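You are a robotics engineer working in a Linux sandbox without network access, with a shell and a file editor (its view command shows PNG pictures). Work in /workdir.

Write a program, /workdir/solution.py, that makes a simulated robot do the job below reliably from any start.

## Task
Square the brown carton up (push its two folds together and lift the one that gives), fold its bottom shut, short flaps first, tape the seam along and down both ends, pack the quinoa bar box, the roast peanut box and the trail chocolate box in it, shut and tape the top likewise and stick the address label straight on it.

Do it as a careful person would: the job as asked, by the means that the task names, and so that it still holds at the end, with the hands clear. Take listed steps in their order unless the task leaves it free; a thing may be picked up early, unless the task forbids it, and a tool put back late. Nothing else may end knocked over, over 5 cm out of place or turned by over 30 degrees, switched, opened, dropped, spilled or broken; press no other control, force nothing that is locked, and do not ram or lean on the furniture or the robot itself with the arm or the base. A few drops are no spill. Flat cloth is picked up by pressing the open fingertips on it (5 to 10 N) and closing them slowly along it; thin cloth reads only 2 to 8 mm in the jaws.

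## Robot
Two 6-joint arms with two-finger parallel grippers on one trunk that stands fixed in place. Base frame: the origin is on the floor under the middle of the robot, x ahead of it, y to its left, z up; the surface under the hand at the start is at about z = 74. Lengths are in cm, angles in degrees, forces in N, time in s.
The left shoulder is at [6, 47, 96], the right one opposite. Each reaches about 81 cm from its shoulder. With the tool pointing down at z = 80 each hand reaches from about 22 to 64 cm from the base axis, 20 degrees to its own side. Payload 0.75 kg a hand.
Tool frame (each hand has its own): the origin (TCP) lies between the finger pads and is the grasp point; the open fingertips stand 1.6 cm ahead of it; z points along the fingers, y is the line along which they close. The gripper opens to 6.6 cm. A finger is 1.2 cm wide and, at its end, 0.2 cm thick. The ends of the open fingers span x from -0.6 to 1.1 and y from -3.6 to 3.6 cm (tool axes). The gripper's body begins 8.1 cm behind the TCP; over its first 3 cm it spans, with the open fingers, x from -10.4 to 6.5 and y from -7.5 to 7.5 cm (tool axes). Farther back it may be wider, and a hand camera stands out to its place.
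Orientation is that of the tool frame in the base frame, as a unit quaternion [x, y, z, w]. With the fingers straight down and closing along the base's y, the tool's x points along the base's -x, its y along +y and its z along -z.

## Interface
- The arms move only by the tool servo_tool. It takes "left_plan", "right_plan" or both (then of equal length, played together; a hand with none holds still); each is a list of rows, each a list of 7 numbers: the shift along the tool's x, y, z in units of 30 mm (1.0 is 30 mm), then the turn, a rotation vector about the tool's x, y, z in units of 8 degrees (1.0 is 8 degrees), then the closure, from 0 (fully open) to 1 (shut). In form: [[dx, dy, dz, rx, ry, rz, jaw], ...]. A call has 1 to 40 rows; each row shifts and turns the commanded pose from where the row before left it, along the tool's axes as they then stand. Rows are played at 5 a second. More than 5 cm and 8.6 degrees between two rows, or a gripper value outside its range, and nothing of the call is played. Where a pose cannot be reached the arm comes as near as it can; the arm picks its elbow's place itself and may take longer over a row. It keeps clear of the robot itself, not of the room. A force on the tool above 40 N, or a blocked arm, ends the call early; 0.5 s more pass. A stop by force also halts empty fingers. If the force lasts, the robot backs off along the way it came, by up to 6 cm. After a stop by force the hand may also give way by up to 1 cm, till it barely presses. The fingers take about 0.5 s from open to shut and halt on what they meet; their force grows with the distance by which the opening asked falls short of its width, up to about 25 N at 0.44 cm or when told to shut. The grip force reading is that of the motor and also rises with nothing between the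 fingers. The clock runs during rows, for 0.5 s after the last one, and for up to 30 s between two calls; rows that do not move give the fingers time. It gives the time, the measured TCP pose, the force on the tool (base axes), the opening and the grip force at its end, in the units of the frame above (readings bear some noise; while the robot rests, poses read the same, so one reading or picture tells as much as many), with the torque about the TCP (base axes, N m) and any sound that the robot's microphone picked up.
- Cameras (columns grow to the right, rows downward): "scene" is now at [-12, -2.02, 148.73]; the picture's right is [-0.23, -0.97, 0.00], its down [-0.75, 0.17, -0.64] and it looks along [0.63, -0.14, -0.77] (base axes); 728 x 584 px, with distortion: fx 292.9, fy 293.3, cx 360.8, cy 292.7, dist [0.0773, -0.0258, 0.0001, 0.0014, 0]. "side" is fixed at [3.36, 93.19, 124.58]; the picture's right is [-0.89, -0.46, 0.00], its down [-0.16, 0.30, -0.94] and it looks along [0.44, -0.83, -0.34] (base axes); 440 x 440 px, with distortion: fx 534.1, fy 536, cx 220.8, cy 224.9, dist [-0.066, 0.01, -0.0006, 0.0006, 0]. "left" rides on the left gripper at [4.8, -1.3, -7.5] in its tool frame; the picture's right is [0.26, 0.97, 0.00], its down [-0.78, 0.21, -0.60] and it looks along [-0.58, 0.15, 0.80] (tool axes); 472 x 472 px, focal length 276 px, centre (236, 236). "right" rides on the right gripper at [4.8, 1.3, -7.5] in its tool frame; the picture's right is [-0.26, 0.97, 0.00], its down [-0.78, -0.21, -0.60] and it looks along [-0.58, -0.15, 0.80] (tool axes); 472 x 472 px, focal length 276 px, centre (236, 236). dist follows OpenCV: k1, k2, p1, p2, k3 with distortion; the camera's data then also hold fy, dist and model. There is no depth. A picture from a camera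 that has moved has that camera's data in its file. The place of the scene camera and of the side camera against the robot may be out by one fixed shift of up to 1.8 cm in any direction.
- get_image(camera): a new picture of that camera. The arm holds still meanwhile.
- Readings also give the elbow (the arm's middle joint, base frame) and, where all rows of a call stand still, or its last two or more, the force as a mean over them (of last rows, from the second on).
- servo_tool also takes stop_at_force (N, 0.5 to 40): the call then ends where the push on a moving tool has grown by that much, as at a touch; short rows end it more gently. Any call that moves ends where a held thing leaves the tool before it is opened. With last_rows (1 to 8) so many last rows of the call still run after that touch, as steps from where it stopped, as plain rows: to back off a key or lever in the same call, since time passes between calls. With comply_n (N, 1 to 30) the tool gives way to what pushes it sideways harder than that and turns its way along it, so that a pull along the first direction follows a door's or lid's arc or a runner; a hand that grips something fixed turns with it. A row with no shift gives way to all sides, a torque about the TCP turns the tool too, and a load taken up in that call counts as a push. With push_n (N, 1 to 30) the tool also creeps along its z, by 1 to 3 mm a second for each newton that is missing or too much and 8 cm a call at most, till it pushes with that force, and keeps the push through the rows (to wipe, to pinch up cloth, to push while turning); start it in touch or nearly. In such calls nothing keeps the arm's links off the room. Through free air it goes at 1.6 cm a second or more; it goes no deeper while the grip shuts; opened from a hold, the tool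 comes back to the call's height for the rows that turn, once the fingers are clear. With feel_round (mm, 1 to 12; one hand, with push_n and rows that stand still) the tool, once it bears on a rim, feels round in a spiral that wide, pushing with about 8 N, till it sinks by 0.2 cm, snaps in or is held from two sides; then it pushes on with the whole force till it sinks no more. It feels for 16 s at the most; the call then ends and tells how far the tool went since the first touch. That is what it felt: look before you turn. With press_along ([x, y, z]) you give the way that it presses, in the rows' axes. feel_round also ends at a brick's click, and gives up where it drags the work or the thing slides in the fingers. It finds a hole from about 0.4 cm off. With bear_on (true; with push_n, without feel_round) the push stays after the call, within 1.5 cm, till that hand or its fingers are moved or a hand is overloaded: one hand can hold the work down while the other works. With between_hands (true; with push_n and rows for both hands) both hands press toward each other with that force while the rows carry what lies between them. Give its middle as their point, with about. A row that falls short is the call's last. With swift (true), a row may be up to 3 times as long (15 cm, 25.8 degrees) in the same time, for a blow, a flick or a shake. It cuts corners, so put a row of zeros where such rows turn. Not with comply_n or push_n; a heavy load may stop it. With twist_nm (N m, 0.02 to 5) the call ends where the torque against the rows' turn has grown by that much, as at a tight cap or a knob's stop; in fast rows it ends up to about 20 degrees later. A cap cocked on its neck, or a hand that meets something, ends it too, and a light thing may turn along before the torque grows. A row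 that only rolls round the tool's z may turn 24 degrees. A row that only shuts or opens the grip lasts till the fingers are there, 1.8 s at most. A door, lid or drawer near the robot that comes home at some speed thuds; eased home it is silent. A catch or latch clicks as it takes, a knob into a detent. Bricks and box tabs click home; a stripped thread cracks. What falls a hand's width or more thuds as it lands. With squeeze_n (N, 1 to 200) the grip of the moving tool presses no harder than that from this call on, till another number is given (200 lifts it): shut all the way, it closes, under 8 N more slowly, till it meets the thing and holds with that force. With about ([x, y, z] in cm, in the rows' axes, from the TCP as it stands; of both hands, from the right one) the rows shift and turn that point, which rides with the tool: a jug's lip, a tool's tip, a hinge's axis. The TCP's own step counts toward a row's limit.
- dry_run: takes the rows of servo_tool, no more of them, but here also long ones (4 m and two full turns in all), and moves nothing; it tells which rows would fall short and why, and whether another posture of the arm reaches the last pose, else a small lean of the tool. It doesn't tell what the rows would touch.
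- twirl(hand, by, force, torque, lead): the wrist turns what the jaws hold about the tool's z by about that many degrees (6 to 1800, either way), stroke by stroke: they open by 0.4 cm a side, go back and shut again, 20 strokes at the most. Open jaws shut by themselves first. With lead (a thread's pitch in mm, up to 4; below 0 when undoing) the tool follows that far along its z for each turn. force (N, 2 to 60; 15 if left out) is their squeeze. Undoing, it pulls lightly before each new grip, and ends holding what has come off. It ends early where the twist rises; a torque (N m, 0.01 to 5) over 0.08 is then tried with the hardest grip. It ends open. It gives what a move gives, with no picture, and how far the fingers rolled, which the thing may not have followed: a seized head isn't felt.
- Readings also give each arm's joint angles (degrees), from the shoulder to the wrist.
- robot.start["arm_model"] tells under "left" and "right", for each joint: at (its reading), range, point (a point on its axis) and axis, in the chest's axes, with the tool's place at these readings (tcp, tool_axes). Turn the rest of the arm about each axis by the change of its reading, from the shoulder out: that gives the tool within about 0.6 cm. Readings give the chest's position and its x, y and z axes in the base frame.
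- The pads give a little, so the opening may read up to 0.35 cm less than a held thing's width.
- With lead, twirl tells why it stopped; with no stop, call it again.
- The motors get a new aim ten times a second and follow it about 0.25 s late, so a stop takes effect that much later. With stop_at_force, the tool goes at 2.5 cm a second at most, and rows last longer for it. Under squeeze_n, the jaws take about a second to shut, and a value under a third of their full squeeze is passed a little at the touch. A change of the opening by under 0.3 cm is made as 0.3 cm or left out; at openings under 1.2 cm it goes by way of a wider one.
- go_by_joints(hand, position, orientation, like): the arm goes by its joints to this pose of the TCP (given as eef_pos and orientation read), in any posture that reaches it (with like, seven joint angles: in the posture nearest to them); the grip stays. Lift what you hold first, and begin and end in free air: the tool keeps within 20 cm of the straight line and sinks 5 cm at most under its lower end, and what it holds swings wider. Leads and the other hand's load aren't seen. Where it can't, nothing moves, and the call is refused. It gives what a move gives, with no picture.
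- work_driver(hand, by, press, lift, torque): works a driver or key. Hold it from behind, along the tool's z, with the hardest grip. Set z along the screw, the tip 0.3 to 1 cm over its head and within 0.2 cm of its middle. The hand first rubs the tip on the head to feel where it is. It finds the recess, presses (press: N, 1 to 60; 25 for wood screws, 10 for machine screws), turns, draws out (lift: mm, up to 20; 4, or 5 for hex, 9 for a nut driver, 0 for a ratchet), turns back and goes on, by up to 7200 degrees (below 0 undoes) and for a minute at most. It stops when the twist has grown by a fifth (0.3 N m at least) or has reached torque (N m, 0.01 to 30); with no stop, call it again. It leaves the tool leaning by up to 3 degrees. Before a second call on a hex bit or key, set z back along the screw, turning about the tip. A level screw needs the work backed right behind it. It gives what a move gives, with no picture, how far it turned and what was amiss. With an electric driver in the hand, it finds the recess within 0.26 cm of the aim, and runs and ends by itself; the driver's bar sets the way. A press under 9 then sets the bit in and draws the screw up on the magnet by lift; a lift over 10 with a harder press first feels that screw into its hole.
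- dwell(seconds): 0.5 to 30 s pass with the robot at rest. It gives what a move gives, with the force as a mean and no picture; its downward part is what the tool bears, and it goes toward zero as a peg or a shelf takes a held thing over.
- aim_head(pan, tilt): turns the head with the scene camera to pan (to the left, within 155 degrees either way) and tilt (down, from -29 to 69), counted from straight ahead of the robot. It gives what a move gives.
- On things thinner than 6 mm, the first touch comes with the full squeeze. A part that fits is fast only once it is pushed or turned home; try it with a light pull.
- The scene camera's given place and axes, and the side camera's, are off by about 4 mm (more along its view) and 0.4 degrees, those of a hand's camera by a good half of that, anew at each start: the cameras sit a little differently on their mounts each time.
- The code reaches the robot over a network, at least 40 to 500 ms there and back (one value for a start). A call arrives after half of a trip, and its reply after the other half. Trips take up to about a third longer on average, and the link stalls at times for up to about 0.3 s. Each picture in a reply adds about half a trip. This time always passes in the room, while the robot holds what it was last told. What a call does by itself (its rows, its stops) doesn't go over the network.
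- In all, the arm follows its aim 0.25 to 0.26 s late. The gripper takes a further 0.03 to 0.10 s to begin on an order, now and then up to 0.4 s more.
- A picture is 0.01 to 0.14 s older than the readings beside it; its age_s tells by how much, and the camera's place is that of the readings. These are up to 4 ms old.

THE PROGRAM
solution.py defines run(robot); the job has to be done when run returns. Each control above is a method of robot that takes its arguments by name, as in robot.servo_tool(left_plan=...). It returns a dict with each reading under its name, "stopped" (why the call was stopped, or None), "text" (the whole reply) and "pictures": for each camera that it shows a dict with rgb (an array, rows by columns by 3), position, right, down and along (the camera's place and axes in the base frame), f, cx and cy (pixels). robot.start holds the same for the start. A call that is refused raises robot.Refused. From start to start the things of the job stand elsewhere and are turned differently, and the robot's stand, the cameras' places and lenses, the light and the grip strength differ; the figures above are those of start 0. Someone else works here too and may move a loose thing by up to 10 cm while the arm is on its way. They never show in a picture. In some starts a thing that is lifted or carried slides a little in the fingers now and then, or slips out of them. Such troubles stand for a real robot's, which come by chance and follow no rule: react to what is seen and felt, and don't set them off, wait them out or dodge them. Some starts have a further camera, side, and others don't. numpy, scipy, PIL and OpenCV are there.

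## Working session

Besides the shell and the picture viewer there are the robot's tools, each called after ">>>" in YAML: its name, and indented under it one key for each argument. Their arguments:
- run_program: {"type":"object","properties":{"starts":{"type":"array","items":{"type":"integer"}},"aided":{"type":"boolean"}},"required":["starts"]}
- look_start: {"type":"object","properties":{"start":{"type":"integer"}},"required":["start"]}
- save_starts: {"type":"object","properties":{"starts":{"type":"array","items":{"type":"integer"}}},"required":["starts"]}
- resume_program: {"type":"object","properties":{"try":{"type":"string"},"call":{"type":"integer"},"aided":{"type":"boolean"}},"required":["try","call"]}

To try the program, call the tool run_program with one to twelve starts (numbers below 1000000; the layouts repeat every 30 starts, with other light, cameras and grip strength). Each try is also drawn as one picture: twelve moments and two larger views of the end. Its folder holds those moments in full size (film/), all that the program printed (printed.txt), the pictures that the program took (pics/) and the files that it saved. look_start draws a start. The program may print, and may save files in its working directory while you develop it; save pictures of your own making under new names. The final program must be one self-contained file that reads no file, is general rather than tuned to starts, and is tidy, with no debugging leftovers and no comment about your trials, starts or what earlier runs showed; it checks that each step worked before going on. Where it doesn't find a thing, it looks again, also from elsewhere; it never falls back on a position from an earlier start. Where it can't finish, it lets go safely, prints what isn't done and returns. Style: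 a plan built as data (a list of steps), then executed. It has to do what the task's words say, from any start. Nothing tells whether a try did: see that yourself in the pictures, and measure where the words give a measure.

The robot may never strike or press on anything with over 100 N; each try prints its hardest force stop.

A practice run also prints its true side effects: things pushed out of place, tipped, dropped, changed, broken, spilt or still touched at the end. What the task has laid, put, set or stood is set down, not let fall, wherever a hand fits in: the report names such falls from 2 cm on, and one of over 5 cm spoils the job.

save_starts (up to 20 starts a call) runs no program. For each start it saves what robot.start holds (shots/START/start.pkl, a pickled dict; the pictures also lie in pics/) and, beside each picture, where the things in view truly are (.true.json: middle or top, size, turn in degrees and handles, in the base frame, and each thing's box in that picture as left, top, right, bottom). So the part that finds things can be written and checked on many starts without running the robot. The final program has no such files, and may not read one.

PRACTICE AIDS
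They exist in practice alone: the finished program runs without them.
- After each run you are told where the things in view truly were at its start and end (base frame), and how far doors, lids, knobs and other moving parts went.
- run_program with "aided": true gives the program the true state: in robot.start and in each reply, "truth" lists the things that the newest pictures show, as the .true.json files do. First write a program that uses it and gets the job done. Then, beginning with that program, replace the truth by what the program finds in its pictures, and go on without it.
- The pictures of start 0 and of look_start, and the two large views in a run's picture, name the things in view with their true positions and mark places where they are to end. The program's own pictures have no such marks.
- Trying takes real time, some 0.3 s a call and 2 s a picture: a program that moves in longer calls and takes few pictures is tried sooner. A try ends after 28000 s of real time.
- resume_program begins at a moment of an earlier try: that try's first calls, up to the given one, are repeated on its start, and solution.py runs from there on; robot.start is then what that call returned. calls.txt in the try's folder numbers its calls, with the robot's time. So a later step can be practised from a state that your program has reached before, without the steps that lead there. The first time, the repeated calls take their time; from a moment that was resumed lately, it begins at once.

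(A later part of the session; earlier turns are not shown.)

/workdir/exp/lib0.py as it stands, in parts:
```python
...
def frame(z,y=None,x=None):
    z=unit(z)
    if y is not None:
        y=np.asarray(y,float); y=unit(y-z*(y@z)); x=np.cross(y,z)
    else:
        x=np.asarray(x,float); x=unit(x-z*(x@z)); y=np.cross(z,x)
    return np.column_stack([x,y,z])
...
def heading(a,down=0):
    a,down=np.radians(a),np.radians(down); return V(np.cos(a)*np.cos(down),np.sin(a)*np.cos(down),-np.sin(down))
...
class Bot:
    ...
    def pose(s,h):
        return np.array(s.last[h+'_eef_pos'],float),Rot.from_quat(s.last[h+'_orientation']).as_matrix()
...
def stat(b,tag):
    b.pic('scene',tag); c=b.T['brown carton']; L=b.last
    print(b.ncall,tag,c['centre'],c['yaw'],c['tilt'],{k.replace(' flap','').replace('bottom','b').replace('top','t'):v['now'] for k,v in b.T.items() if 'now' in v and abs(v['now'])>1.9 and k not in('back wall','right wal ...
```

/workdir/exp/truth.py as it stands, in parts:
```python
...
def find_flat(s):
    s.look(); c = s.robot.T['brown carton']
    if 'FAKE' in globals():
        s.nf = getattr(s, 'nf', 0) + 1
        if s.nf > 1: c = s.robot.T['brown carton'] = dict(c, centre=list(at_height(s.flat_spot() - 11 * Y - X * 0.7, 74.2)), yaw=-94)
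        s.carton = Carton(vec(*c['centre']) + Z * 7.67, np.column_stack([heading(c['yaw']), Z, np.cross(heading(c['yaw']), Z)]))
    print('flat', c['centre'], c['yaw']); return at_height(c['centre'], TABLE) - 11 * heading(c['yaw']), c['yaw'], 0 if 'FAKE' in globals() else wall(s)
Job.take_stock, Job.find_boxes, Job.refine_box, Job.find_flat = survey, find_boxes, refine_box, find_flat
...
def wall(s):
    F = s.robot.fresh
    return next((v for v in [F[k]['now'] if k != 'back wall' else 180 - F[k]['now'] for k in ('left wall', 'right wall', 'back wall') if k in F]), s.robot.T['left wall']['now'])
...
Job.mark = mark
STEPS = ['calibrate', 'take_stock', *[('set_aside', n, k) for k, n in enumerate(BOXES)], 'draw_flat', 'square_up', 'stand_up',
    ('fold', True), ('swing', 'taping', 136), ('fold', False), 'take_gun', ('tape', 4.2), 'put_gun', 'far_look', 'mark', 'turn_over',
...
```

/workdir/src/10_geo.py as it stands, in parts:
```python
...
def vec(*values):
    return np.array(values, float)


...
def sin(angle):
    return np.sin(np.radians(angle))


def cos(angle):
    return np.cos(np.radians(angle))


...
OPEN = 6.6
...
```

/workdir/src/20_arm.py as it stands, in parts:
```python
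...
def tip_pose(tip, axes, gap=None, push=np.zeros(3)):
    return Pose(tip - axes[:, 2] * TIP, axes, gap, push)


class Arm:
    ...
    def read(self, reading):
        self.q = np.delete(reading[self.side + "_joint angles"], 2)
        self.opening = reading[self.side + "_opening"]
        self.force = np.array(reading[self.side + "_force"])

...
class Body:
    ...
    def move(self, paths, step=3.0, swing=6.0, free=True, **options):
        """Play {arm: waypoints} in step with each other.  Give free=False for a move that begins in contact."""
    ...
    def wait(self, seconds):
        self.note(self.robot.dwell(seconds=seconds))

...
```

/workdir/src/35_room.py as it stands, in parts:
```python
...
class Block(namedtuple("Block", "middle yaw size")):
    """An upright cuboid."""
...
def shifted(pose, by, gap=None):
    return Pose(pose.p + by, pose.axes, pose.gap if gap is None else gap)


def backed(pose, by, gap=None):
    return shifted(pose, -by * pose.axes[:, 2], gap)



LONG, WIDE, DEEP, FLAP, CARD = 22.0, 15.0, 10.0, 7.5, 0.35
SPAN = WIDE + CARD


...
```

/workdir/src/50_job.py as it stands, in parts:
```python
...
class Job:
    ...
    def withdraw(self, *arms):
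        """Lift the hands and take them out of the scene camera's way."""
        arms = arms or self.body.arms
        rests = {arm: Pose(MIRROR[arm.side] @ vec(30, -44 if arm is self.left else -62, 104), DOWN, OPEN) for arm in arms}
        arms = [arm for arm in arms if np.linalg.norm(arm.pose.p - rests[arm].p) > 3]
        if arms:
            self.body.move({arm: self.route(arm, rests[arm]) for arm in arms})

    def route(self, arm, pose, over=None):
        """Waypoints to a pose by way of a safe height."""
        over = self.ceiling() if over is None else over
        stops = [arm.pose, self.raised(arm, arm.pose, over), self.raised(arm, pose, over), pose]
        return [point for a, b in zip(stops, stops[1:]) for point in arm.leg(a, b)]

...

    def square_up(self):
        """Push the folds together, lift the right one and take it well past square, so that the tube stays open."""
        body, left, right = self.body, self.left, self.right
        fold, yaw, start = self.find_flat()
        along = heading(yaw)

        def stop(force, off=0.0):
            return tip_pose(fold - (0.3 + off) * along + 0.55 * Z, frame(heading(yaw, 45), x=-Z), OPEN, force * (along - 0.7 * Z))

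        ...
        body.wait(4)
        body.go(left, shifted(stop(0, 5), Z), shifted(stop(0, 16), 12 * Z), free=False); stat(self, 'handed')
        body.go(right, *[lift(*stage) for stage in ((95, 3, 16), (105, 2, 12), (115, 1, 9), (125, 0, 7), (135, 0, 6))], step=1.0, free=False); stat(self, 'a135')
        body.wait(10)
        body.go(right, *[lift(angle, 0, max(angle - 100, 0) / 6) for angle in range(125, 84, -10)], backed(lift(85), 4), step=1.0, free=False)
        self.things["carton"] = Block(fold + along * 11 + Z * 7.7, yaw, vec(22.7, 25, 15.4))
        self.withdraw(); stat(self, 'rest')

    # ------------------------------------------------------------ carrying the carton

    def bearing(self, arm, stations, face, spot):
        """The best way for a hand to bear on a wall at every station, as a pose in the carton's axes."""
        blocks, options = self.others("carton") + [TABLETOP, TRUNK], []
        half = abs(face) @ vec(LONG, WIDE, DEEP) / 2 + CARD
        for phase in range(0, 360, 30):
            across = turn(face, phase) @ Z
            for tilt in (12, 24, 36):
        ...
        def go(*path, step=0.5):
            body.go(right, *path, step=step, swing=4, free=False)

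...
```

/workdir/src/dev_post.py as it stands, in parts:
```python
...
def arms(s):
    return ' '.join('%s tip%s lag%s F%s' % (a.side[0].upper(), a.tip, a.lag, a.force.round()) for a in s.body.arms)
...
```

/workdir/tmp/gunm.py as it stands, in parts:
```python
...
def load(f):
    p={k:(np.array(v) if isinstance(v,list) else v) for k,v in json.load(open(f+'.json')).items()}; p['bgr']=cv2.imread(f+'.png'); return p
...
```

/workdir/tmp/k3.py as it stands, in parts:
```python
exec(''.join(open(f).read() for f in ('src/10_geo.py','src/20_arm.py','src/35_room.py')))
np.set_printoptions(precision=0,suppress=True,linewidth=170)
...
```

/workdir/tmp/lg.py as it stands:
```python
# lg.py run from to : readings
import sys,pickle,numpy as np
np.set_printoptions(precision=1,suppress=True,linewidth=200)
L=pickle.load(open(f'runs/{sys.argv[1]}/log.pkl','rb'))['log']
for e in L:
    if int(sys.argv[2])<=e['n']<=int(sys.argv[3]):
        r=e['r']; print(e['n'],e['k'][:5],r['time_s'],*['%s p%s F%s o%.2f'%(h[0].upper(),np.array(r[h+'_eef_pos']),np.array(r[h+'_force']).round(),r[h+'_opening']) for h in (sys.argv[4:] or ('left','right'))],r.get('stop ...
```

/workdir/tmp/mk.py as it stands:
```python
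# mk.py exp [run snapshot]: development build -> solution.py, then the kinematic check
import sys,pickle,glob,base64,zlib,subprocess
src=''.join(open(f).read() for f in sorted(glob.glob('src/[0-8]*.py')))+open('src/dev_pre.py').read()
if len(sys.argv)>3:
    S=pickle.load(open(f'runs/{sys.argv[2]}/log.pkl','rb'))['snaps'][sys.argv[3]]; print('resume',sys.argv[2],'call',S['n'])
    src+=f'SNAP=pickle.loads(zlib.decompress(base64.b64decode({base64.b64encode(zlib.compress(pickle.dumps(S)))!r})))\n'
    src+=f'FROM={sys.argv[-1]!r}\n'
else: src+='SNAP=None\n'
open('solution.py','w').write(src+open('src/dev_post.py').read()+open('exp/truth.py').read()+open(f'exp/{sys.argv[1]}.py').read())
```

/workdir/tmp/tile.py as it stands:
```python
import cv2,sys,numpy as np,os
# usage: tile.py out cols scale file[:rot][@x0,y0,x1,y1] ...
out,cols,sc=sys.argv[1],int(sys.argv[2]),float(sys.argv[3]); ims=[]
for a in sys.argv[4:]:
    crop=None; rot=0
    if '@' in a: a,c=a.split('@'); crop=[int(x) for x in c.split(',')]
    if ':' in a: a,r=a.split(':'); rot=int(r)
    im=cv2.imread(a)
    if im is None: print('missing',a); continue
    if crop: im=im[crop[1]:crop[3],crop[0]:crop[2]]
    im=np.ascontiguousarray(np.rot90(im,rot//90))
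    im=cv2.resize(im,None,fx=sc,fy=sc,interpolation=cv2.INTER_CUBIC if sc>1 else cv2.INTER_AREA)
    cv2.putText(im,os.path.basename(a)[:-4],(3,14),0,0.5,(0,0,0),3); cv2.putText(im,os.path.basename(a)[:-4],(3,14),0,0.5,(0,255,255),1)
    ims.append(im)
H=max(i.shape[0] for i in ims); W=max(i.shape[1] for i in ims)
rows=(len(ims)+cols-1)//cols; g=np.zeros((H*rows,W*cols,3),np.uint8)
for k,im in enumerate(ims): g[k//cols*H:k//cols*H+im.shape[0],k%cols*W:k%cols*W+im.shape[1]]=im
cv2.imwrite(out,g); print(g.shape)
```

```bash
cd /workdir && python3 - <<'E'
import json
T=json.load(open('shots/3/pics/000_scene.true.json'))['things']
for t in T:
    if 'carton' in t['name']: print({k:v for k,v in t.items() if k not in('box',)})
E
ls runs/061_start0/ runs/061_start0/film; python3 tmp/tile.py tmp/t.png 2 3 runs/061_start0/113spinch.png@280,260,540,420 runs/061_start0/119sa42.png@280,220,540,420 runs/058_start7/082sa28.png@250,200,510,400 runs/058_start7/084sa35.png@250,200,510,400
```

```text
{'name': 'brown carton', 'centre': [51.4, -16.3, 74.2], 'size': [22.0, 10.1, 0.4], 'yaw': -88.0, 'tilt': 0, 'foot_top_z': [74.0, 74.3]}
{'name': 'brown carton inside', 'top': [46.9, -16.4, 81.8], 'size': [20.8, 13.8], 'yaw': -88.0}
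{'name': 'brown carton back wall', 'centre': [51.9, -31.2, 75.1], 'moves': 'turns', 'axis': [-1.0, -0.03, 0.0], 'pivot': [52.2, -42.2, 74.9], 'now': 178.0, 'shut_open': [90.0, 0.0]}
{'name': 'brown carton back bottom flap', 'centre': [43.0, -31.5, 75.1], 'handles': [[40.1, -35.2, 75.1]], 'moves': 'turns', 'axis': [0.03, -1.0, 0.0], 'pivot': [46.8, -31.4, 75.1], 'now': 0.0, 'shut_open': [90.0, 0.0]}
{'name': 'brown carton right bottom flap', 'centre': [43.5, -35.0, 74.4], 'handles': [[40.4, -32.7, 74.4]], 'moves': 'turns', 'axis': [-0.03, 1.0, -0.03], 'pivot': [47.3, -34.9, 74.4], 'now': -0.0, 'shut_open': [90.0, 0.0]}
{'name': 'brown carton back top flap', 'centre': [60.7, -31.0, 75.1], 'handles': [[63.7, -30.9, 75.1]], 'moves': 'turns', 'axis': [-0.03, 1.0, 0.0], 'pivot': [56.9, -31.1, 75.1], 'now': 0.0, 'shut_open': [90.0, 0.0]}
{'name': 'brown carton front bottom flap', 'centre': [42.5, -16.5, 74.2], 'handles': [[39.4, -13.1, 74.2]], 'moves': 'turns', 'axis': [-0.03, 1.0, 0.0], 'pivot': [46.3, -16.4, 74.2], 'now': 0.0, 'shut_open': [90.0, 0.0]}
{'name': 'brown carton left wall', 'centre': [51.3, -12.8, 74.8], 'moves': 'turns', 'axis': [-1.0, -0.03, 0.0], 'pivot': [51.5, -20.2, 74.9], 'now': 2.0, 'shut_open': [90.0, 0.0]}
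{'name': 'brown carton left bottom flap', 'centre': [42.8, -13.0, 74.8], 'handles': [[39.9, -15.5, 74.9]], 'moves': 'turns', 'axis': [0.03, -1.0, 0.03], 'pivot': [46.6, -12.9, 74.8], 'now': 0.0, 'shut_open': [90.0, 0.0]}
{'name': 'brown carton front top flap', 'centre': [60.3, -16.0, 74.2], 'handles': [[63.3, -15.9, 74.2]], 'moves': 'turns', 'axis': [0.03, -1.0, 0.0], 'pivot': [56.5, -16.1, 74.2], 'now': 0.0, 'shut_open': [90.0, 0.0]}
{'name': 'brown carton left top flap', 'centre': [59.8, -12.5, 74.8], 'handles': [[62.8, -12.4, 74.8]], 'moves': 'turns', 'axis': [-0.03, 1.0, -0.03], 'pivot': [56.0, -12.6, 74.8], 'now': 0.0, 'shut_open': [90.0, 0.0]}
runs/061_start0/:
109s.png
113spinch.png
115sa28.png
117sa35.png
119sa42.png
calls.txt
film
film.png
log.pkl
pics
printed.txt
solution.py

runs/061_start0/film:
00_232s.png
01_232s.png
02_232s.png
03_232s.png
04_243s.png
05_243s.png
06_246s.png
07_246s.png
08_248s.png
09_250s.png
10_250s.png
11_250s.png
(1200, 1560, 3)
```

View /workdir/tmp/t.png

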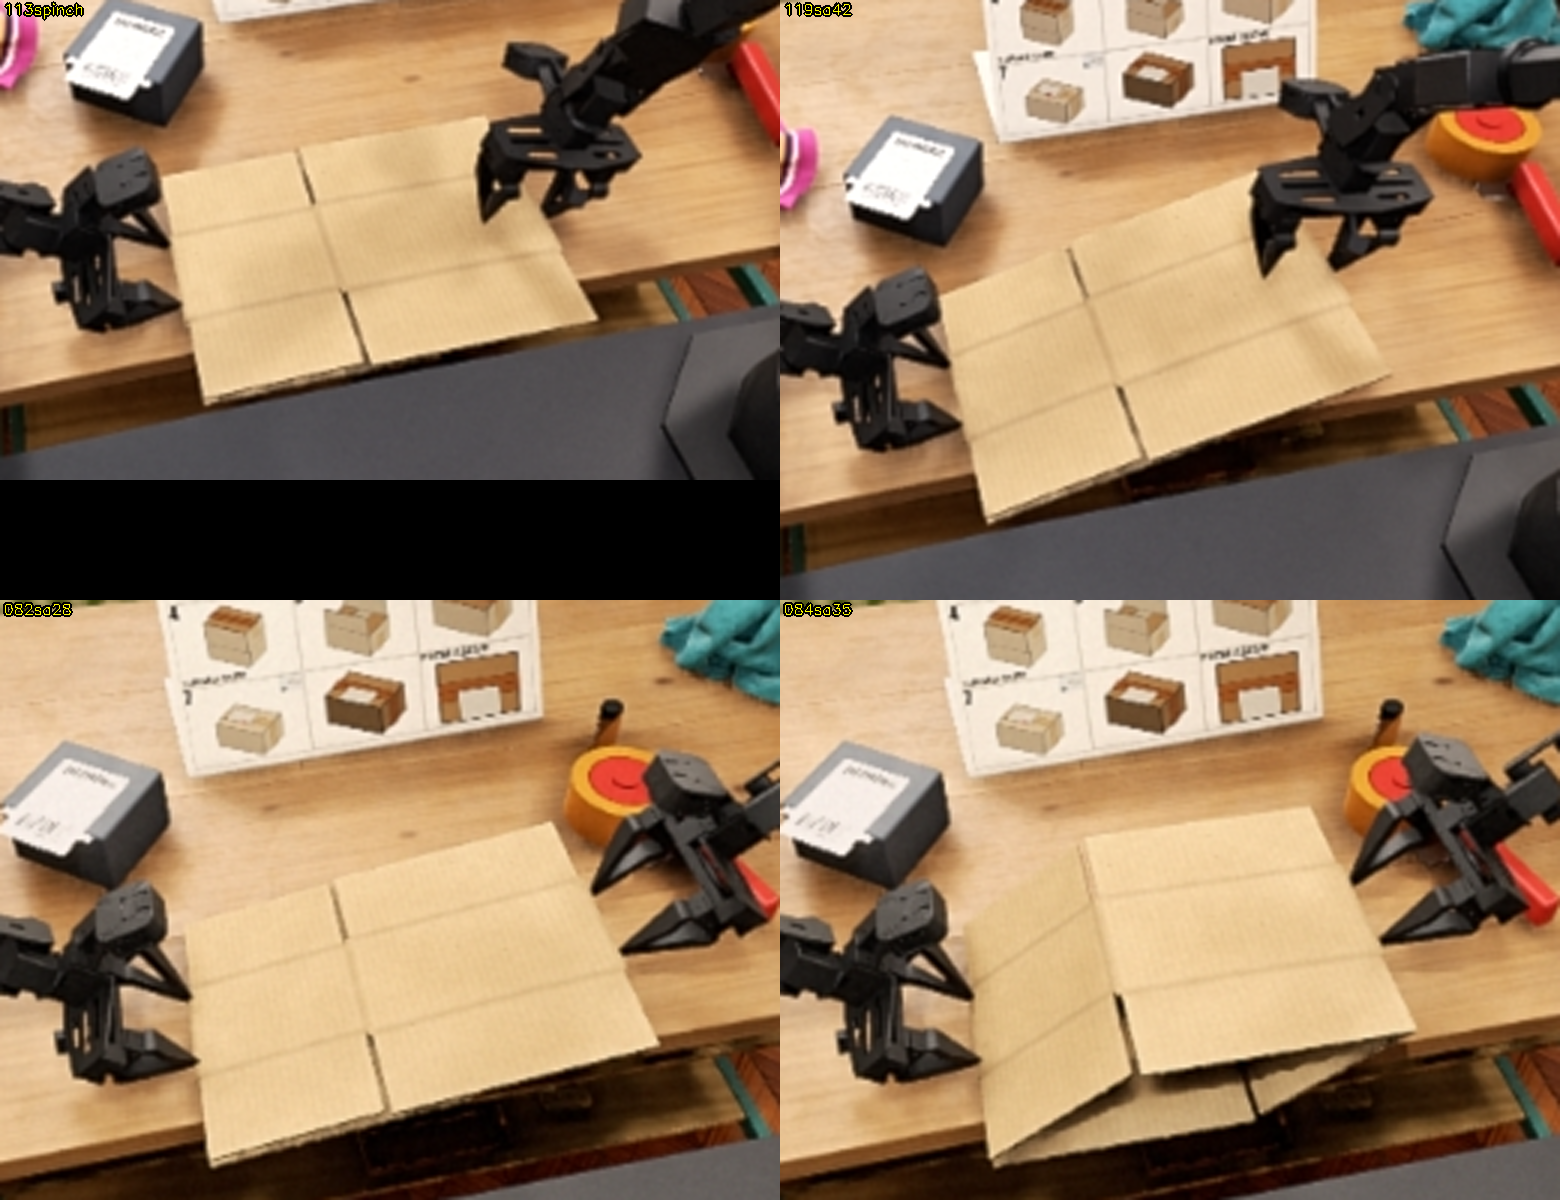

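```bash
cd /workdir && cat > exp/h1.py <<'E'
def dev(s):
    body, left, right = s.body, s.left, s.right
    for lv, rv in VARS:
        fold, yaw, start = s.find_flat(); along = heading(yaw)
        if start > 5: break
        print(lv, rv)
        def stop(force, off=0.0):
            if lv == 'spat': return tip_pose(fold - (0.1 + off) * along + 0.2 * Z, frame(heading(yaw, 45), y=-Z), 0.0, force * along - 4 * Z)
            return tip_pose(fold - (0.3 + off) * along + 0.55 * Z, frame(heading(yaw, 45), x=-Z), OPEN, force * along - 4 * Z)
        def lift(angle, force=0.0, down=0.0):
            if rv == 'old': return tip_pose(fold + along * (LONG + 0.3 + WIDE * cos(angle)) + Z * (WIDE * sin(angle)), frame(heading(yaw + 180, 45), x=-Z), OPEN, -along * force - Z * down)
            pitch, deep = np.interp(angle, [2, 28, 55], [74, 81, 75]), np.interp(angle, [35, 70], [1.1, 1.7])
            axes, slope = frame(heading(yaw + 180, pitch), y=-along), max(angle, pitch)
            corner = fold + along * (LONG + WIDE * cos(angle)) + Z * (CARD + SPAN * sin(angle) + CARD * cos(angle))
            pad = corner - deep * (Z + along * cos(slope) / sin(slope))
            return tip_pose(pad + axes[:, 1] * OPEN / 2, axes, OPEN, -along * force - Z * down)
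        beside = {left: shifted(stop(0, 2), 0), right: shifted(lift(2), 2 * along)}
        body.move({arm: s.route(arm, shifted(pose, 2 * Z)) for arm, pose in beside.items()})
        body.move({arm: [pose._replace(push=-3 * Z)] for arm, pose in beside.items()}, step=0.6); print(arms(s))
        body.move({left: [stop(2), stop(7)], right: [lift(2, 0, 3), lift(2, 9, 3)]}, step=0.5, free=False); stat(s, 'pinch')
        for angle, force in ((12, 7), (14, 11), (16, 15), (18, 20), (35, 20), (42, 25)):
            body.move({left: [stop(force)], right: [lift(angle, force)]}, step=0.7, free=False); stat(s, f'a{angle}')
            if wall(s) > 5: return
        body.move({left: [stop(8), stop(0, 2)], right: [lift(2, 8), shifted(lift(2), 2 * along)]}, step=0.7, free=False)
        s.withdraw()
VARS = [('spat', 'pad'), ('spat', 'old')]
E
python3 tmp/mk.py h1 059_start0 square_up && python3 tmp/fake.py | tail -3
```

```text
resume 059_start0 call 108Traceback (most recent call last):
  File "/workdir/tmp/fake.py", line 34, in <module>
    o=o.getvalue(); print([l for l in o.split('\n') if l.startswith('--')][-1],o[o.index('>>'):] if '>>' in o else '\n'.join(l for l in o.split('\n') if l.startswith('!!')) or 'kinematics ok')
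                          ~~~~~~~~~~~~~~~~~~~~~~~~~~~~~~~~~~~~~~~~~~~~~~~~^^^^
IndexError: list index out of range
```

```bash
cd /workdir && sed -i "s/print(\[l for l in o.split('\\\\n') if l.startswith('--')\]\[-1\]/print((['']+[l for l in o.split('\\\\n') if l.startswith('--')])[-1]/" tmp/fake.py && python3 tmp/fake.py | tail -3
```

```text
 kinematics ok
    {('', 'left', 'table'): -0.0, ('', 'right', 'table'): -0.0}
```

>>> resume_program:
  try: "059_start0"
  call: 108
  aided: true

```text
start 0: the program ran to its end; ended at 251 s after 16 calls; force stops 0; side effects: parcel is still touched; parcel right is still touched; parcel left is still touched; picture: runs/062_start0/film.png
truly, at the start (base frame, cm): brown carton middle [43.7, -30.6, 74.2], turned -99.0 degrees; quinoa bar box middle [35.8, -8.7, 75.9], turned -24.0 degrees; brown carton inside top [39.3, -29.9, 81.8], turned -99.0 degrees; roast peanut box middle [36.1, 1.1, 76.0], turned 1.0 degrees; trail chocolate box middle [47.6, -3.7, 75.5], turned -84.0 degrees; address label middle [59.8, -2.3, 81.5], turned -124.0 degrees; brown carton left bottom flap middle [35.9, -25.8, 74.8], turned to 0.0 degrees (shut 90.0, open 0.0); brown carton front bottom flap middle [35.0, -29.2, 74.2], turned to 0.0 degrees (shut 90.0, open 0.0); brown carton left wall middle [44.3, -27.1, 74.8], turned to 2.0 degrees (shut 90.0, open 0.0); brown carton back bottom flap middle [32.7, -44.0, 75.1], turned to 0.0 degrees (shut 90.0, open 0.0); brown carton back wall middle [41.4, -45.4, 75.1], turned to 178.0 degrees (shut 90.0, open 0.0); brown carton left top flap middle [52.7, -28.4, 74.8], turned to 0.0 degrees (shut 90.0, open 0.0); brown carton front top flap middle [52.5, -31.9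, 74.2], turned to 0.0 degrees (shut 90.0, open 0.0); brown carton back top flap middle [50.2, -46.7, 75.1], turned to 0.0 degrees (shut 90.0, open 0.0)
truly, at the end (base frame, cm): brown carton middle [35.7, -14.9, 77.2], turned -89.0 degrees; quinoa bar box middle [40.7, 17.8, 75.9], turned -90.0 degrees; brown carton inside top [31.2, -12.9, 84.6], turned -89.0 degrees; roast peanut box middle [31.3, 17.8, 76.0], turned -90.0 degrees; trail chocolate box middle [50.2, 18.0, 75.5], turned -90.0 degrees; address label middle [59.8, -2.3, 81.5], turned -124.0 degrees; brown carton left wall middle [35.6, -11.3, 76.9], turned to 2.0 degrees (shut 90.0, open 0.0); brown carton back wall middle [36.0, -29.0, 82.3], turned to 178.0 degrees (shut 90.0, open 0.0); brown carton left bottom flap middle [27.1, -11.5, 76.9], turned to 0.0 degrees (shut 90.0, open 0.0); brown carton left top flap middle [44.1, -11.1, 76.9], turned to 0.0 degrees (shut 90.0, open 0.0); brown carton back bottom flap middle [27.1, -29.2, 82.3], turned to 0.0 degrees (shut 90.0, open 0.0); brown carton back top flap middle [44.9, -28.8, 82.3], turned to 0.0 degrees (shut 90.0, open 0.0); brown carton front bottom flap middle [26.8, -15.1, 77.3], turned to 0.1 degrees (shut 90.0, open 0.0); brown carton front top flap middle [44.6, -14.7, 77.3], turned to 0.0 degrees (shut 90.0, open 0.0); label feeder middle [62.0, -3.7, 77.7], turned -124.0 degrees; green ice mould middle [56.3, -0.6, 54.8], turned -90.0 degrees
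truly, parts that move: brown carton left bottom flap turns from 90 (shut) to 0 (open) degrees: 0 at the start, 0 to 0 on the way, 0 at the end; brown carton front bottom flap turns from 90 (shut) to 0 (open) degrees: 0 at the start, 0 to 0.1 on the way, 0.1 at the end; brown carton left wall turns from 90 (shut) to 0 (open) degrees: 2 at the start, 2 to 2 on the way, 2 at the end; brown carton back bottom flap turns from 90 (shut) to 0 (open) degrees: 0 at the start, 0 to 0 on the way, 0 at the end; brown carton back wall turns from 90 (shut) to 0 (open) degrees: 178 at the start, 178 to 178 on the way, 178 at the end; brown carton left top flap turns from 90 (shut) to 0 (open) degrees: 0 at the start, 0 to 0 on the way, 0 at the end; brown carton front top flap turns from 90 (shut) to 0 (open) degrees: 0 at the start, 0 to 0 on the way, 0 at the end; brown carton back top flap turns from 90 (shut) to 0 (open) degrees: 0 at the start, 0 to 0 on the way, 0 at the end
flat [35.2, -15.8, 74.2] -90.0
spat pad
L tip[35.3 -2.6 74.2] lag[-0.1 -0.1  0. ] F[-4.  8. 10.] R tip[ 35.  -40.3  75. ] lag[0.2 0.  0. ] F[-1. -1.  6.]
#113 pinch [35.2, -15.4, 74.2] -90.0 0 {} L tip[35.6 -4.5 74.1] lag[-0.4 -0.2  0.1] F[-2.  8.  3.] R tip[ 35.3 -38.2  75.1] lag[-0.1 -0.1 -0. ] F[-2. -7.  0.]
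#115 a12 [35.2, -15.4, 75.0] -90.0 4 {} L tip[35.5 -4.5 74.1] lag[-0.3 -0.2  0.1] F[-1.  9.  1.] R tip[ 35.5 -38.2  77.8] lag[-0.3  0.2 -0.2] F[-0. -7. -3.]
#117 a14 [35.2, -15.4, 75.2] -89.0 5 {} L tip[35.4 -4.6 74.1] lag[-0.2 -0.1  0.1] F[-1. 14. -2.] R tip[ 35.6 -38.1  78.3] lag[-0.4  0.2 -0.3] F[  1. -12.  -2.]
#119 a16 [35.3, -15.4, 75.4] -89.0 6 {} L tip[35.5 -4.7 74.2] lag[-0.3 -0.  -0. ] F[-0. 13. -2.] R tip[ 35.7 -38.1  78.9] lag[-0.5  0.4 -0.4] F[  0. -13.  -2.]
#121 a18 [35.3, -15.3, 75.5] -89.0 7 {} L tip[35.5 -4.6 74.2] lag[-0.3 -0.1  0. ] F[-2. 20. -3.] R tip[ 35.8 -38.   79.4] lag[-0.6  0.4 -0.4] F[  0. -18.  -0.]
#123 a35 [35.5, -15.0, 76.8] -89.0 14 {} L tip[35.6 -4.5 74.2] lag[-0.4 -0.2  0. ] F[-2. 25. -4.] R tip[ 36.1 -37.   83.6] lag[-0.9  1.4 -0.6] F[ -0. -24.   3.]
>> #124 Trouble('the move was stopped: stopped in row 3 (right hand): the arm was blocked; the commanded pose is now the measured one') [] raise Trouble("the move was stopped: " + reply["stopped"]) L tip[35.7 -4.6 74.2] lag[0. 0. 0.] F[ 1. -1. -0.] R tip[ 36.4 -36.7  85.1] lag[0. 0. 0.] F[-0. -0.  1.]
end at call 124
```

```bash
cd /workdir && sed -i "s/^VARS = .*/VARS = [('spat', 'old'), ('old', 'old')]/; s/, (35, 20), (42, 25))/, (35, 20))/" exp/h1.py && python3 tmp/mk.py h1 059_start0 square_up
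```

```text
resume 059_start0 call 108
```

>>> resume_program:
  try: "059_start0"
  call: 108
  aided: true

```text
start 0: the program ran to its end; ended at 245 s after 9 calls; force stops 0; side effects: parcel is still touched; parcel right is still touched; parcel back is still touched; picture: runs/063_start0/film.png
truly, at the start (base frame, cm): brown carton middle [43.7, -30.6, 74.2], turned -99.0 degrees; quinoa bar box middle [35.8, -8.7, 75.9], turned -24.0 degrees; brown carton inside top [39.3, -29.9, 81.8], turned -99.0 degrees; roast peanut box middle [36.1, 1.1, 76.0], turned 1.0 degrees; trail chocolate box middle [47.6, -3.7, 75.5], turned -84.0 degrees; address label middle [59.8, -2.3, 81.5], turned -124.0 degrees; brown carton left bottom flap middle [35.9, -25.8, 74.8], turned to 0.0 degrees (shut 90.0, open 0.0); brown carton front bottom flap middle [35.0, -29.2, 74.2], turned to 0.0 degrees (shut 90.0, open 0.0); brown carton left wall middle [44.3, -27.1, 74.8], turned to 2.0 degrees (shut 90.0, open 0.0); brown carton back bottom flap middle [32.7, -44.0, 75.1], turned to 0.0 degrees (shut 90.0, open 0.0); brown carton back wall middle [41.4, -45.4, 75.1], turned to 178.0 degrees (shut 90.0, open 0.0); brown carton left top flap middle [52.7, -28.4, 74.8], turned to 0.0 degrees (shut 90.0, open 0.0); brown carton front top flap middle [52.5, -31.9, 74.2], turned to 0.0 degrees (shut 90.0, open 0.0); brown carton back top flap middle [50.2, -46.7, 75.1], turned to 0.0 degrees (shut 90.0, open 0.0)
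truly, at the end (base frame, cm): brown carton middle [35.1, -15.6, 74.5], turned -90.0 degrees; quinoa bar box middle [40.7, 17.8, 75.9], turned -90.0 degrees; brown carton inside top [30.7, -15.4, 82.1], turned -90.0 degrees; roast peanut box middle [31.3, 17.8, 76.0], turned -90.0 degrees; trail chocolate box middle [50.2, 18.0, 75.5], turned -90.0 degrees; address label middle [59.8, -2.3, 81.5], turned -124.0 degrees; brown carton left wall middle [35.1, -12.0, 76.0], turned to 9.2 degrees (shut 90.0, open 0.0); brown carton right wall middle [35.2, -34.0, 76.1], turned to 9.2 degrees (shut 90.0, open 0.0); brown carton left bottom flap middle [26.6, -12.0, 76.0], turned to 0.0 degrees (shut 90.0, open 0.0); brown carton right bottom flap middle [26.7, -34.1, 76.1], turned to -0.0 degrees (shut 90.0, open 0.0); brown carton back wall middle [35.2, -30.4, 77.6], turned to 170.8 degrees (shut 90.0, open 0.0); brown carton left top flap middle [43.6, -11.9, 76.0], turned to 0.0 degrees (shut 90.0, open 0.0); brown carton right top flap middle [43.7, -34.0, 76.1], turned to -0.0 degrees (shut 90.0, open 0.0); brown carton front bottom flap middle [26.3, -15.7, 74.5], turned to 0.1 degrees (shut 90.0, open 0.0); brown carton back bottom flap middle [26.3, -30.4, 77.6], turned to 0.0 degrees (shut 90.0, open 0.0); brown carton front top flap middle [44.0, -15.6, 74.5], turned to 0.1 degrees (shut 90.0, open 0.0)
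truly, parts that move: brown carton left bottom flap turns from 90 (shut) to 0 (open) degrees: 0 at the start, 0 to 0 on the way, 0 at the end; brown carton front bottom flap turns from 90 (shut) to 0 (open) degrees: 0 at the start, 0 to 0.1 on the way, 0.1 at the end; brown carton left wall turns from 90 (shut) to 0 (open) degrees: 2 at the start, 2 to 9.2 on the way, 9.2 at the end; brown carton back bottom flap turns from 90 (shut) to 0 (open) degrees: 0 at the start, 0 to 0 on the way, 0 at the end; brown carton back wall turns from 90 (shut) to 0 (open) degrees: 178 at the start, 170.8 to 178 on the way, 170.8 at the end; brown carton left top flap turns from 90 (shut) to 0 (open) degrees: 0 at the start, 0 to 0 on the way, 0 at the end; brown carton front top flap turns from 90 (shut) to 0 (open) degrees: 0 at the start, 0 to 0.1 on the way, 0.1 at the end; brown carton back top flap turns from 90 (shut) to 0 (open) degrees: 0 at the start, 0 to 0 on the way, 0 at the end
flat [35.2, -15.8, 74.2] -90.0
spat old
L tip[35.1 -2.7 74.2] lag[ 0.1 -0.   0. ] F[-4.  8.  9.] R tip[ 35.1 -44.1  74.7] lag[ 0.1 -0.  -0.2] F[-4. -2. 15.]
#113 pinch [35.1, -15.6, 74.2] -90.0 0 {} L tip[35.  -4.8 74.2] lag[ 0.2  0.1 -0. ] F[-1.  8.  2.] R tip[ 35.  -42.   74.7] lag[ 0.2 -0.1 -0.2] F[ 1. -9.  4.]
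#115 a12 [35.1, -15.6, 74.9] -90.0 4 {} L tip[35.  -4.8 74.2] lag[ 0.2  0.1 -0. ] F[-1.  7.  1.] R tip[ 35.  -41.9  77.1] lag[0.2 0.1 0. ] F[ 2. -8. -3.]
#117 a14 [35.1, -15.6, 74.6] -90.0 2 {'left wall': 7.6} L tip[35.1 -4.8 74.2] lag[ 0.1  0.1 -0. ] F[-0. 10. -2.] R tip[ 34.9 -41.8  77.5] lag[0.3 0.2 0.1] F[  2. -12.  -3.]
end at call 117
```

```bash
cd /workdir && python3 - <<'E'
s=open('src/50_job.py').read()
a=s.index('    def square_up(self):'); b=s.index('    # ------------------------------------------------------------ carrying the carton')
s=s[:a]+'''    def meet_folds(self, stop, lift, along):
        """Bring the hands down beside the two folds and move them in."""
        beside = {self.left: shifted(stop, -2.2 * along), self.right: shifted(lift, 2.2 * along)}
        self.body.move({arm: self.route(arm, shifted(pose, 2 * Z)) for arm, pose in beside.items()})
        self.body.move({arm: [beside[arm], beside[arm]._replace(push=pose.push * Z), pose._replace(push=pose.push * Z), pose]
                        for arm, pose in zip(beside, (stop, lift))}, step=0.55)

    def open_flat(self):
        """Push the folds together and lift the right one.  Sliding on the table sets each fingertip's edge on its crease."""
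        body, left, right = self.body, self.left, self.right
        fold, yaw, angle = self.find_flat()
        along = heading(yaw)

        def stop(force):
            return tip_pose(fold - 0.1 * along + 0.2 * Z, frame(heading(yaw, 45), y=-Z), 0.0, force * along - 4 * Z)

        def lift(angle, force, down=0.0):
            return tip_pose(fold + along * (LONG + 0.3 + WIDE * cos(angle)) + Z * WIDE * sin(angle),
                            frame(heading(yaw + 180, 45), x=-Z), OPEN, -along * force - Z * down)

        def play(*stages):
            body.move({left: [stop(force) for _, force in stages], right: [lift(*stage) for stage in stages]}, step=0.7, free=False)

        self.meet_folds(stop(8), lift(max(angle, 2), 9, 3), along); stat(self, 'pinch')
        play((10, 9), (16, 16), (24, 20)); stat(self, 'a24')
        play((32, 12), (40, 8), (58, 6)); stat(self, 'a58')
        body.wait(6)
        play((45, 4), (30, 0))
        body.move({left: [shifted(stop(0), Z - 3 * along)], right: [shifted(lift(25, 0), 3 * along)]}, step=1.0, free=False)
        self.withdraw(); stat(self, 'open')

    def square_up(self):
        """Raise the right fold well past square and hold it there, so that the tube stays square."""
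        body, left, right = self.body, self.left, self.right
        fold, yaw, start = self.find_flat()
        along = heading(yaw)

        def stop(force):
            return tip_pose(fold - 0.3 * along + 0.55 * Z, frame(heading(yaw, 45), x=-Z), OPEN, force * (along - 0.6 * Z))

        def lift(angle, force=0.0, down=0.0):
            """One finger's pad bears on the fold and the other fingertip on the upper wall."""
            axes, slope = frame(heading(yaw + 180, 74), y=-along), max(angle, 74)
            corner = fold + along * (LONG + CARD * sin(angle) + WIDE * cos(angle)) + Z * (2 * CARD + WIDE * sin(angle))
            pad = corner - OPEN * cos(74) * (Z + along * cos(slope) / sin(slope))
            return tip_pose(pad + axes[:, 1] * OPEN / 2, axes, OPEN, -along * force - Z * down)

        self.meet_folds(stop(4), shifted(lift(start), 0.3 * Z), along); stat(self, 'pinch')
        rise = [(angle, 5, max(angle - 55, 0) / 4) for angle in range(int(start) + 8, 81, 8)] + [(86, 3, 16)]
        body.move({left: [stop(4)], right: [lift(*stage) for stage in rise]}, step=1.0, free=False); stat(self, 'a85')
        body.wait(4)
        body.go(left, shifted(stop(0), Z - 5 * along), shifted(stop(0), 12 * Z - 16 * along), free=False); stat(self, 'handed')
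        body.go(right, *[lift(*stage) for stage in ((95, 3, 16), (105, 2, 12), (115, 1, 9), (125, 0, 7), (135, 0, 6))], step=1.0, free=False); stat(self, 'a135')
        body.wait(10)
        body.go(right, *[lift(angle, 0, max(angle - 100, 0) / 6) for angle in range(125, 84, -10)], backed(lift(85), 4), step=1.0, free=False)
        self.things["carton"] = Block(fold + along * 11 + Z * 7.7, yaw, vec(22.7, 25, 15.4))
        self.withdraw(); stat(self, 'rest')

'''+s[b:]
open('src/50_job.py','w').write(s)
s=open('src/35_room.py').read().replace("SPAN = WIDE + CARD\n",""); open('src/35_room.py','w').write(s)
s=open('exp/truth.py').read().replace("'draw_flat', 'square_up'","'draw_flat', 'open_flat', 'square_up'").replace("0 if 'FAKE' in globals() else wall(s)","(35 if s.robot.step == 'square_up' else 0) if 'FAKE' in globals() else wall(s)")
s=s.replace("    print('flat', c['centre'], c['yaw']);","    print('flat', c['centre'], c['yaw']); s.things['carton'] = Block(vec(*c['centre']) + Z * 5, c['yaw'], vec(1, 1, 10));")
open('exp/truth.py','w').write(s)
E
python3 tmp/mk.py all 059_start0 square_up open_flat && python3 tmp/fake.py | tail -3
```

```text
resume 059_start0 call 108
-- stick_label+ from call 562 kinematics ok
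    {('open_flat', 'left', 'table'): -0.0, ('open_flat', 'right', 'table'): -0.0, ('square_up', 'left', 'table'): -0.0, ('turn_over+', 'right', 'platform'): 0.3}
```

>>> resume_program:
  try: "059_start0"
  call: 108
  aided: true

```text
start 0: the program ran to its end; ended at 563 s after 138 calls; force stops 0; side effects: parcel back bottom is still touched; parcel front bottom is still touched; picture: runs/064_start0/film.png
truly, at the start (base frame, cm): brown carton middle [43.7, -30.6, 74.2], turned -99.0 degrees; quinoa bar box middle [35.8, -8.7, 75.9], turned -24.0 degrees; brown carton inside top [39.3, -29.9, 81.8], turned -99.0 degrees; roast peanut box middle [36.1, 1.1, 76.0], turned 1.0 degrees; trail chocolate box middle [47.6, -3.7, 75.5], turned -84.0 degrees; address label middle [59.8, -2.3, 81.5], turned -124.0 degrees; brown carton left bottom flap middle [35.9, -25.8, 74.8], turned to 0.0 degrees (shut 90.0, open 0.0); brown carton front bottom flap middle [35.0, -29.2, 74.2], turned to 0.0 degrees (shut 90.0, open 0.0); brown carton left wall middle [44.3, -27.1, 74.8], turned to 2.0 degrees (shut 90.0, open 0.0); brown carton back bottom flap middle [32.7, -44.0, 75.1], turned to 0.0 degrees (shut 90.0, open 0.0); brown carton back wall middle [41.4, -45.4, 75.1], turned to 178.0 degrees (shut 90.0, open 0.0); brown carton left top flap middle [52.7, -28.4, 74.8], turned to 0.0 degrees (shut 90.0, open 0.0); brown carton front top flap middle [52.5, -31.9, 74.2], turned to 0.0 degrees (shut 90.0, open 0.0); brown carton back top flap middle [50.2, -46.7, 75.1], turned to 0.0 degrees (shut 90.0, open 0.0)
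truly, at the end (base frame, cm): brown carton middle [30.9, -20.1, 86.6], turned -46.0 degrees; quinoa bar box middle [40.7, 17.8, 75.9], turned -90.0 degrees; brown carton inside top [36.4, -14.7, 91.1], turned -46.0 degrees; roast peanut box middle [31.3, 17.8, 76.0], turned -90.0 degrees; trail chocolate box middle [50.2, 18.0, 75.5], turned -90.0 degrees; address label middle [59.8, -2.3, 81.5], turned -124.0 degrees; brown carton left bottom flap middle [31.2, -9.3, 91.4], turned to 89.5 degrees (shut 90.0, open 0.0); brown carton front bottom flap middle [33.6, -17.4, 92.1], turned to 84.7 degrees (shut 90.0, open 0.0); brown carton back bottom flap middle [39.1, -11.9, 92.0], turned to 85.7 degrees (shut 90.0, open 0.0); brown carton left wall middle [28.5, -6.6, 86.6], turned to 90.6 degrees (shut 90.0, open 0.0); brown carton back wall middle [41.8, -9.2, 86.6], turned to 89.4 degrees (shut 90.0, open 0.0); brown carton left top flap middle [28.5, -6.6, 78.2], turned to 0.0 degrees (shut 90.0, open 0.0); brown carton front top flap middle [31.0, -20.0, 77.8], turned to 2.1 degrees (shut 90.0, open 0.0); brown carton back top flap middle [41.7, -9.3, 77.8], turned to 0.9 degrees (shut 90.0, open 0.0); label feeder middle [62.0, -3.7, 77.7], turned -124.0 degrees; red tape gun middle [58.8, -34.9, 76.8], turned 106.0 degrees
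truly, parts that move: brown carton left bottom flap turns from 90 (shut) to 0 (open) degrees: 0 at the start, 0 to 139.5 on the way, 89.5 at the end; brown carton front bottom flap turns from 90 (shut) to 0 (open) degrees: 0 at the start, -1.4 to 90.3 on the way, 84.7 at the end; brown carton left wall turns from 90 (shut) to 0 (open) degrees: 2 at the start, 2 to 135 on the way, 90.6 at the end; brown carton back bottom flap turns from 90 (shut) to 0 (open) degrees: 0 at the start, -0.1 to 90.3 on the way, 85.7 at the end; brown carton back wall turns from 90 (shut) to 0 (open) degrees: 178 at the start, 45 to 178 on the way, 89.4 at the end; brown carton left top flap turns from 90 (shut) to 0 (open) degrees: 0 at the start, 0 to 0 on the way, 0 at the end; brown carton front top flap turns from 90 (shut) to 0 (open) degrees: 0 at the start, -0.3 to 2.5 on the way, 2.1 at the end; brown carton back top flap turns from 90 (shut) to 0 (open) degrees: 0 at the start, 0 to 7 on the way, 0.9 at the end
tB': 64.9} 
#177 down [30.0, -13.7, 86.8] -88.0 90 {'leftB': 109.2, 'left wall': 89.0, 'rightB': 64.7} L tip[37.3 -6.8 90.9] lag[ 0.3 -0.1  0.1] F[-3.  2.  4.] R tip[ 38.1 -25.5  90.7] lag[-0.2  0.1  0.1] F[ 1. -0. -2.]
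#180 let [30.0, -13.8, 86.6] -88.0 90 {'leftB': 66.1, 'left wall': 89.0, 'rightB': 64.7} 
#190 both [29.8, -12.9, 86.6] -88.0 90 {'leftB': 138.7, 'left wall': 86.4, 'rightB': 146.2} L tip[37.7 -5.6 89.2] lag[-0.2 -0.1  0. ] F[-2.  2.  3.] R tip[ 37.7 -21.7  89.5] lag[ 0.1 -0.3 -0.3] F[-2. -0.  6.]
#194 folded [29.7, -13.2, 86.6] -87.0 90 {'leftB': 84.4, 'left wall': 87.4, 'rightB': 88.7} 
-- swing_taping_136 from call 194
#199 pinched [29.3, -13.2, 86.6] -87.0 90 {'leftB': 84.3, 'left wall': 87.4, 'rightB': 88.6} L tip[ 29.6  43.9 102.3] lag[0.4 0.1 0.1] F[ 3. -1.  0.] R tip[ 29.8 -13.6  95.2] lag[-0.1  0.1  0.1] F[-0.  0.  2.]
0.26
#204 swung [30.6, -19.7, 86.6] -45.0 90 {'leftB': 84.3, 'left wall': 87.4, 'rightB': 88.6} 
-- fold_False from call 204
#213 down [31.5, -19.5, 86.6] -45.0 90 {'leftB': 86.4, 'frontB': 41.9, 'left wall': 89.7, 'backB': 6.9, 'backT': 6.9, 'rightB': 88.6} L tip[42.3 -8.6 94.5] lag[-0.4 -0.3  0.1] F[ 5.  1. -2.] R tip[ 33.8 -16.9  95.9] lag[-0.  -0.1 -0.3] F[-4. -6.  5.]
#216 let [31.2, -19.7, 86.6] -44.0 90 {'leftB': 84.4, 'frontB': 21.6, 'left wall': 89.2, 'rightB': 88.6} 
#223 down [30.8, -20.1, 86.6] -47.0 90 {'leftB': 85.1, 'frontB': 27.9, 'left wall': 89.3, 'backB': 39.1, 'rightB': 88.6} L tip[ 39.7 -11.5  96.3] lag[-1.  -0.4 -0.7] F[ 2. 10.  2.] R tip[ 31.8 -19.   94.4] lag[0.  0.  0.2] F[-2. -1. -2.]
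#226 let [30.9, -19.9, 86.6] -45.0 90 {'leftB': 84.4, 'frontB': 21.5, 'left wall': 89.4, 'backB': 20.1, 'rightB': 88.6} 
#230 both [30.9, -20.1, 86.6] -46.0 90 {'leftB': 90.0, 'frontB': 90.3, 'left wall': 90.9, 'backB': 90.3, 'rightB': 90.0} L tip[ 38.  -12.7  92.6] lag[ 0.1  0.1 -0.2] F[-3.  3. 11.] R tip[ 34.5 -16.2  92.5] lag[-0.1 -0.3 -0.1] F[ 2.  0. 14.]
#234 folded [30.9, -20.0, 86.6] -46.0 90 {'leftB': 87.9, 'frontB': 53.2, 'left wall': 90.9, 'backB': 53.1, 'rightB': 88.7} 
-- take_gun from call 234
-- tape_4.2 from call 242
>> #246 Trouble('the move was stopped: stopped in row 27 (right hand): the held thing left the tool; the commanded pose is now the measured one') [('tape', 957), ('go', 266), ('move', 252)] raise Trouble("the move was stopped: " + reply["stopped"]) L tip[ 33.5 -11.9  92.8] lag[ 0.1  0.2 -0.4] F[-1. -0.  6.] R tip[ 59.9 -43.8 111.6] lag[0. 0. 0.] F[1. 1. 1.]
end at call 246 tape_4.2
```

```bash
cd /workdir && sed -n '1,22p' runs/064_start0/printed.txt | cut -c1-230; python3 tmp/lg.py 064_start0 238 246 right; ls runs/064_start0/film; tail -3 runs/064_start0/calls.txt | cut -c1-300
```

```text
-- open_flat from call 108
flat [35.2, -15.8, 74.2] -90.0
#112 pinch [35.2, -15.6, 74.2] -90.0 0 {} L tip[35.2 -4.7 74.2] lag[-0.  0. -0.] F[-0. 10.  0.] R tip[ 35.  -41.9  74.7] lag[ 0.2 -0.2 -0.2] F[ 1. -9.  4.]
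#114 a24 [35.2, -15.7, 74.2] -90.0 0 {'left wall': 24.4} L tip[35.3 -4.9 74.4] lag[-0.1  0.2 -0.2] F[-0. 18. -1.] R tip[ 35.1 -40.8  80.4] lag[ 0.1 -0.  -0.3] F[  2. -17.   3.]
#116 a58 [35.3, -15.7, 74.2] -90.0 0 {'left wall': 58.2} L tip[35.  -4.8 74.2] lag[ 0.2  0.1 -0. ] F[0. 3. 8.] R tip[ 35.1 -35.   87. ] lag[ 0.1 -0.  -0.3] F[ 1. -5.  1.]
#121 open [35.3, -15.6, 74.2] -90.0 0 {'left wall': 23.2} L tip[ 30.   44.1 102.9] lag[-0.  -0.1 -0.5] F[ 0. -1. -2.] R tip[ 29.8 -62.1 102.6] lag[ 0.2  0.1 -0.2] F[-0.  0. -3.]
-- square_up from call 121
flat [35.3, -15.6, 74.2] -90.0
#125 pinch [35.1, -15.2, 74.2] -89.0 0 {'left wall': 23.3} L tip[35.3 -4.4 74.8] lag[ 0.   0.1 -0.2] F[-2.  5.  3.] R tip[ 35.6 -36.9  80. ] lag[-0.3  0.1 -0. ] F[-3. -2.  2.]
#127 a85 [35.1, -15.6, 74.2] -89.0 0 {'left wall': 85.4} L tip[35.5 -4.3 74.8] lag[-0.2  0.  -0.2] F[-1.  7.  1.] R tip[ 35.4 -25.1  88.7] lag[-0.1  0.4  0. ] F[-3. -6. 18.]
#130 handed [35.1, -15.6, 74.2] -89.0 0 {'left wall': 85.7} L tip[35.2 11.8 86.4] lag[ 0.1 -0.1  0.1] F[ 3. -2. -2.] R tip[ 35.5 -25.   88.8] lag[-0.2  0.3 -0. ] F[-1. -5. 18.]
#132 a135 [35.2, -15.6, 74.2] -90.0 0 {'left wall': 135.0} L tip[35.1 11.9 86.5] lag[ 0.2 -0.2  0. ] F[ 2. -2. -3.] R tip[ 35.4 -15.   84.5] lag[-0.1  0.1 -0.1] F[-4. -5. 10.]
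#136 rest [35.1, -15.8, 74.2] -90.0 0 {'left wall': 92.2} L tip[ 30.   43.8 102.7] lag[ 0.   0.2 -0.3] F[ 1. -0. -2.] R tip[ 30.  -62.  102.4] lag[ 0. -0.  0.] F[-2.  2. -1.]
-- stand_up from call 136
grips [(array([ 1. , -0.2,  0.1]), array([-0.2, -0.8,  0.5])), (array([-1. , -0.2,  0.1]), array([ 0.2, -0.8,  0.5]))]
#140 held [35.2, -15.5, 74.2] -90.0 0 {'left wall': 91.1} L tip[31.7 -4.1 82. ] lag[ 0.1  0.1 -0.1] F[-2.  8.  1.] R tip[ 31.6 -27.   81.9] lag[ 0.2  0.  -0. ] F[ 2. -6. -4.]
#142 mid [31.2, -14.9, 82.2] -88.0 39 {'left wall': 89.4} L tip[33.1 -3.6 90.6] lag[0.5 0.1 0.2] F[-0.  4. -3.] R tip[ 33.6 -26.5  90.9] lag[ 0.1  0.1 -0.1] F[-1. -5. -3.]
#144 down [30.0, -13.9, 86.6] -89.0 90 {'left wall': 88.6, 'backT': 4.3} L tip[38.3 -2.7 90.6] lag[ 0.2  0.2 -0.8] F[-3.  8.  6.] R tip[ 38.5 -25.6  90.3] lag[ 0.   0.1 -0.5] F[-1. -6.  7.]
-- fold_True from call 146
#161 down [30.1, -13.7, 86.9] -88.0 90 {'left wall': 90.1, 'backT': 2.6, 'rightB': 108.5} L tip[37.3 -2.4 94.4] lag[0.2 0.  0.2] F[ 0.  0. -3.] R tip[ 37.8 -20.8  91. ] lag[0. 0. 0.] F[1. 0. 2.]
#164 let [30.1, -13.7, 86.6] -88.0 90 {'left wall': 89.8, 'backT': 2.6, 'rightB': 64.9} 
#177 down [30.0, -13.7, 86.8] -88.0 90 {'leftB': 109.2, 'left wall': 89.0, 'rightB': 64.7} L tip[37.3 -6.8 90.9] lag[ 0.3 -0.1  0.1] F[-3.  2.  4.] R tip[ 38.1 -25.5  90.7] lag[-0.2  0.1  0.1] F[ 1. -0. -2.]
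238 servo 537.5 R p[ 44.1 -70.5  81.6] F[0. 0. 0.] o6.59 
240 servo 539.8 R p[ 48.4 -71.5  76.1] F[-2.  2.  2.] o6.59 
241 servo 541.1 R p[ 48.5 -71.6  76.1] F[-2.  1.  1.] o2.18 
242 servo 547.1 R p[ 47.8 -76.7 106.7] F[ 2. -1. -7.] o2.18 
244 servo 553.5 R p[ 47.8 -76.7 106.7] F[ 1. -1. -6.] o2.18 
245 servo 556.9 R p[ 47.8 -76.7 106.7] F[ 1. -1. -6.] o2.18 
246 servo 563.4 R p[ 58.6 -44.3 112.2] F[1. 1. 1.] o0.00 stopped in row 27 (right hand): the held thing left the tool; the commanded pose is now the measured one
00_232s.png
01_245s.png
02_265s.png
03_288s.png
04_313s.png
05_331s.png
06_375s.png
07_416s.png
08_449s.png
09_483s.png
10_504s.png
11_563s.png
244 553.5 s servo_tool
245 556.9 s servo_tool
246 563.4 s servo_tool
```

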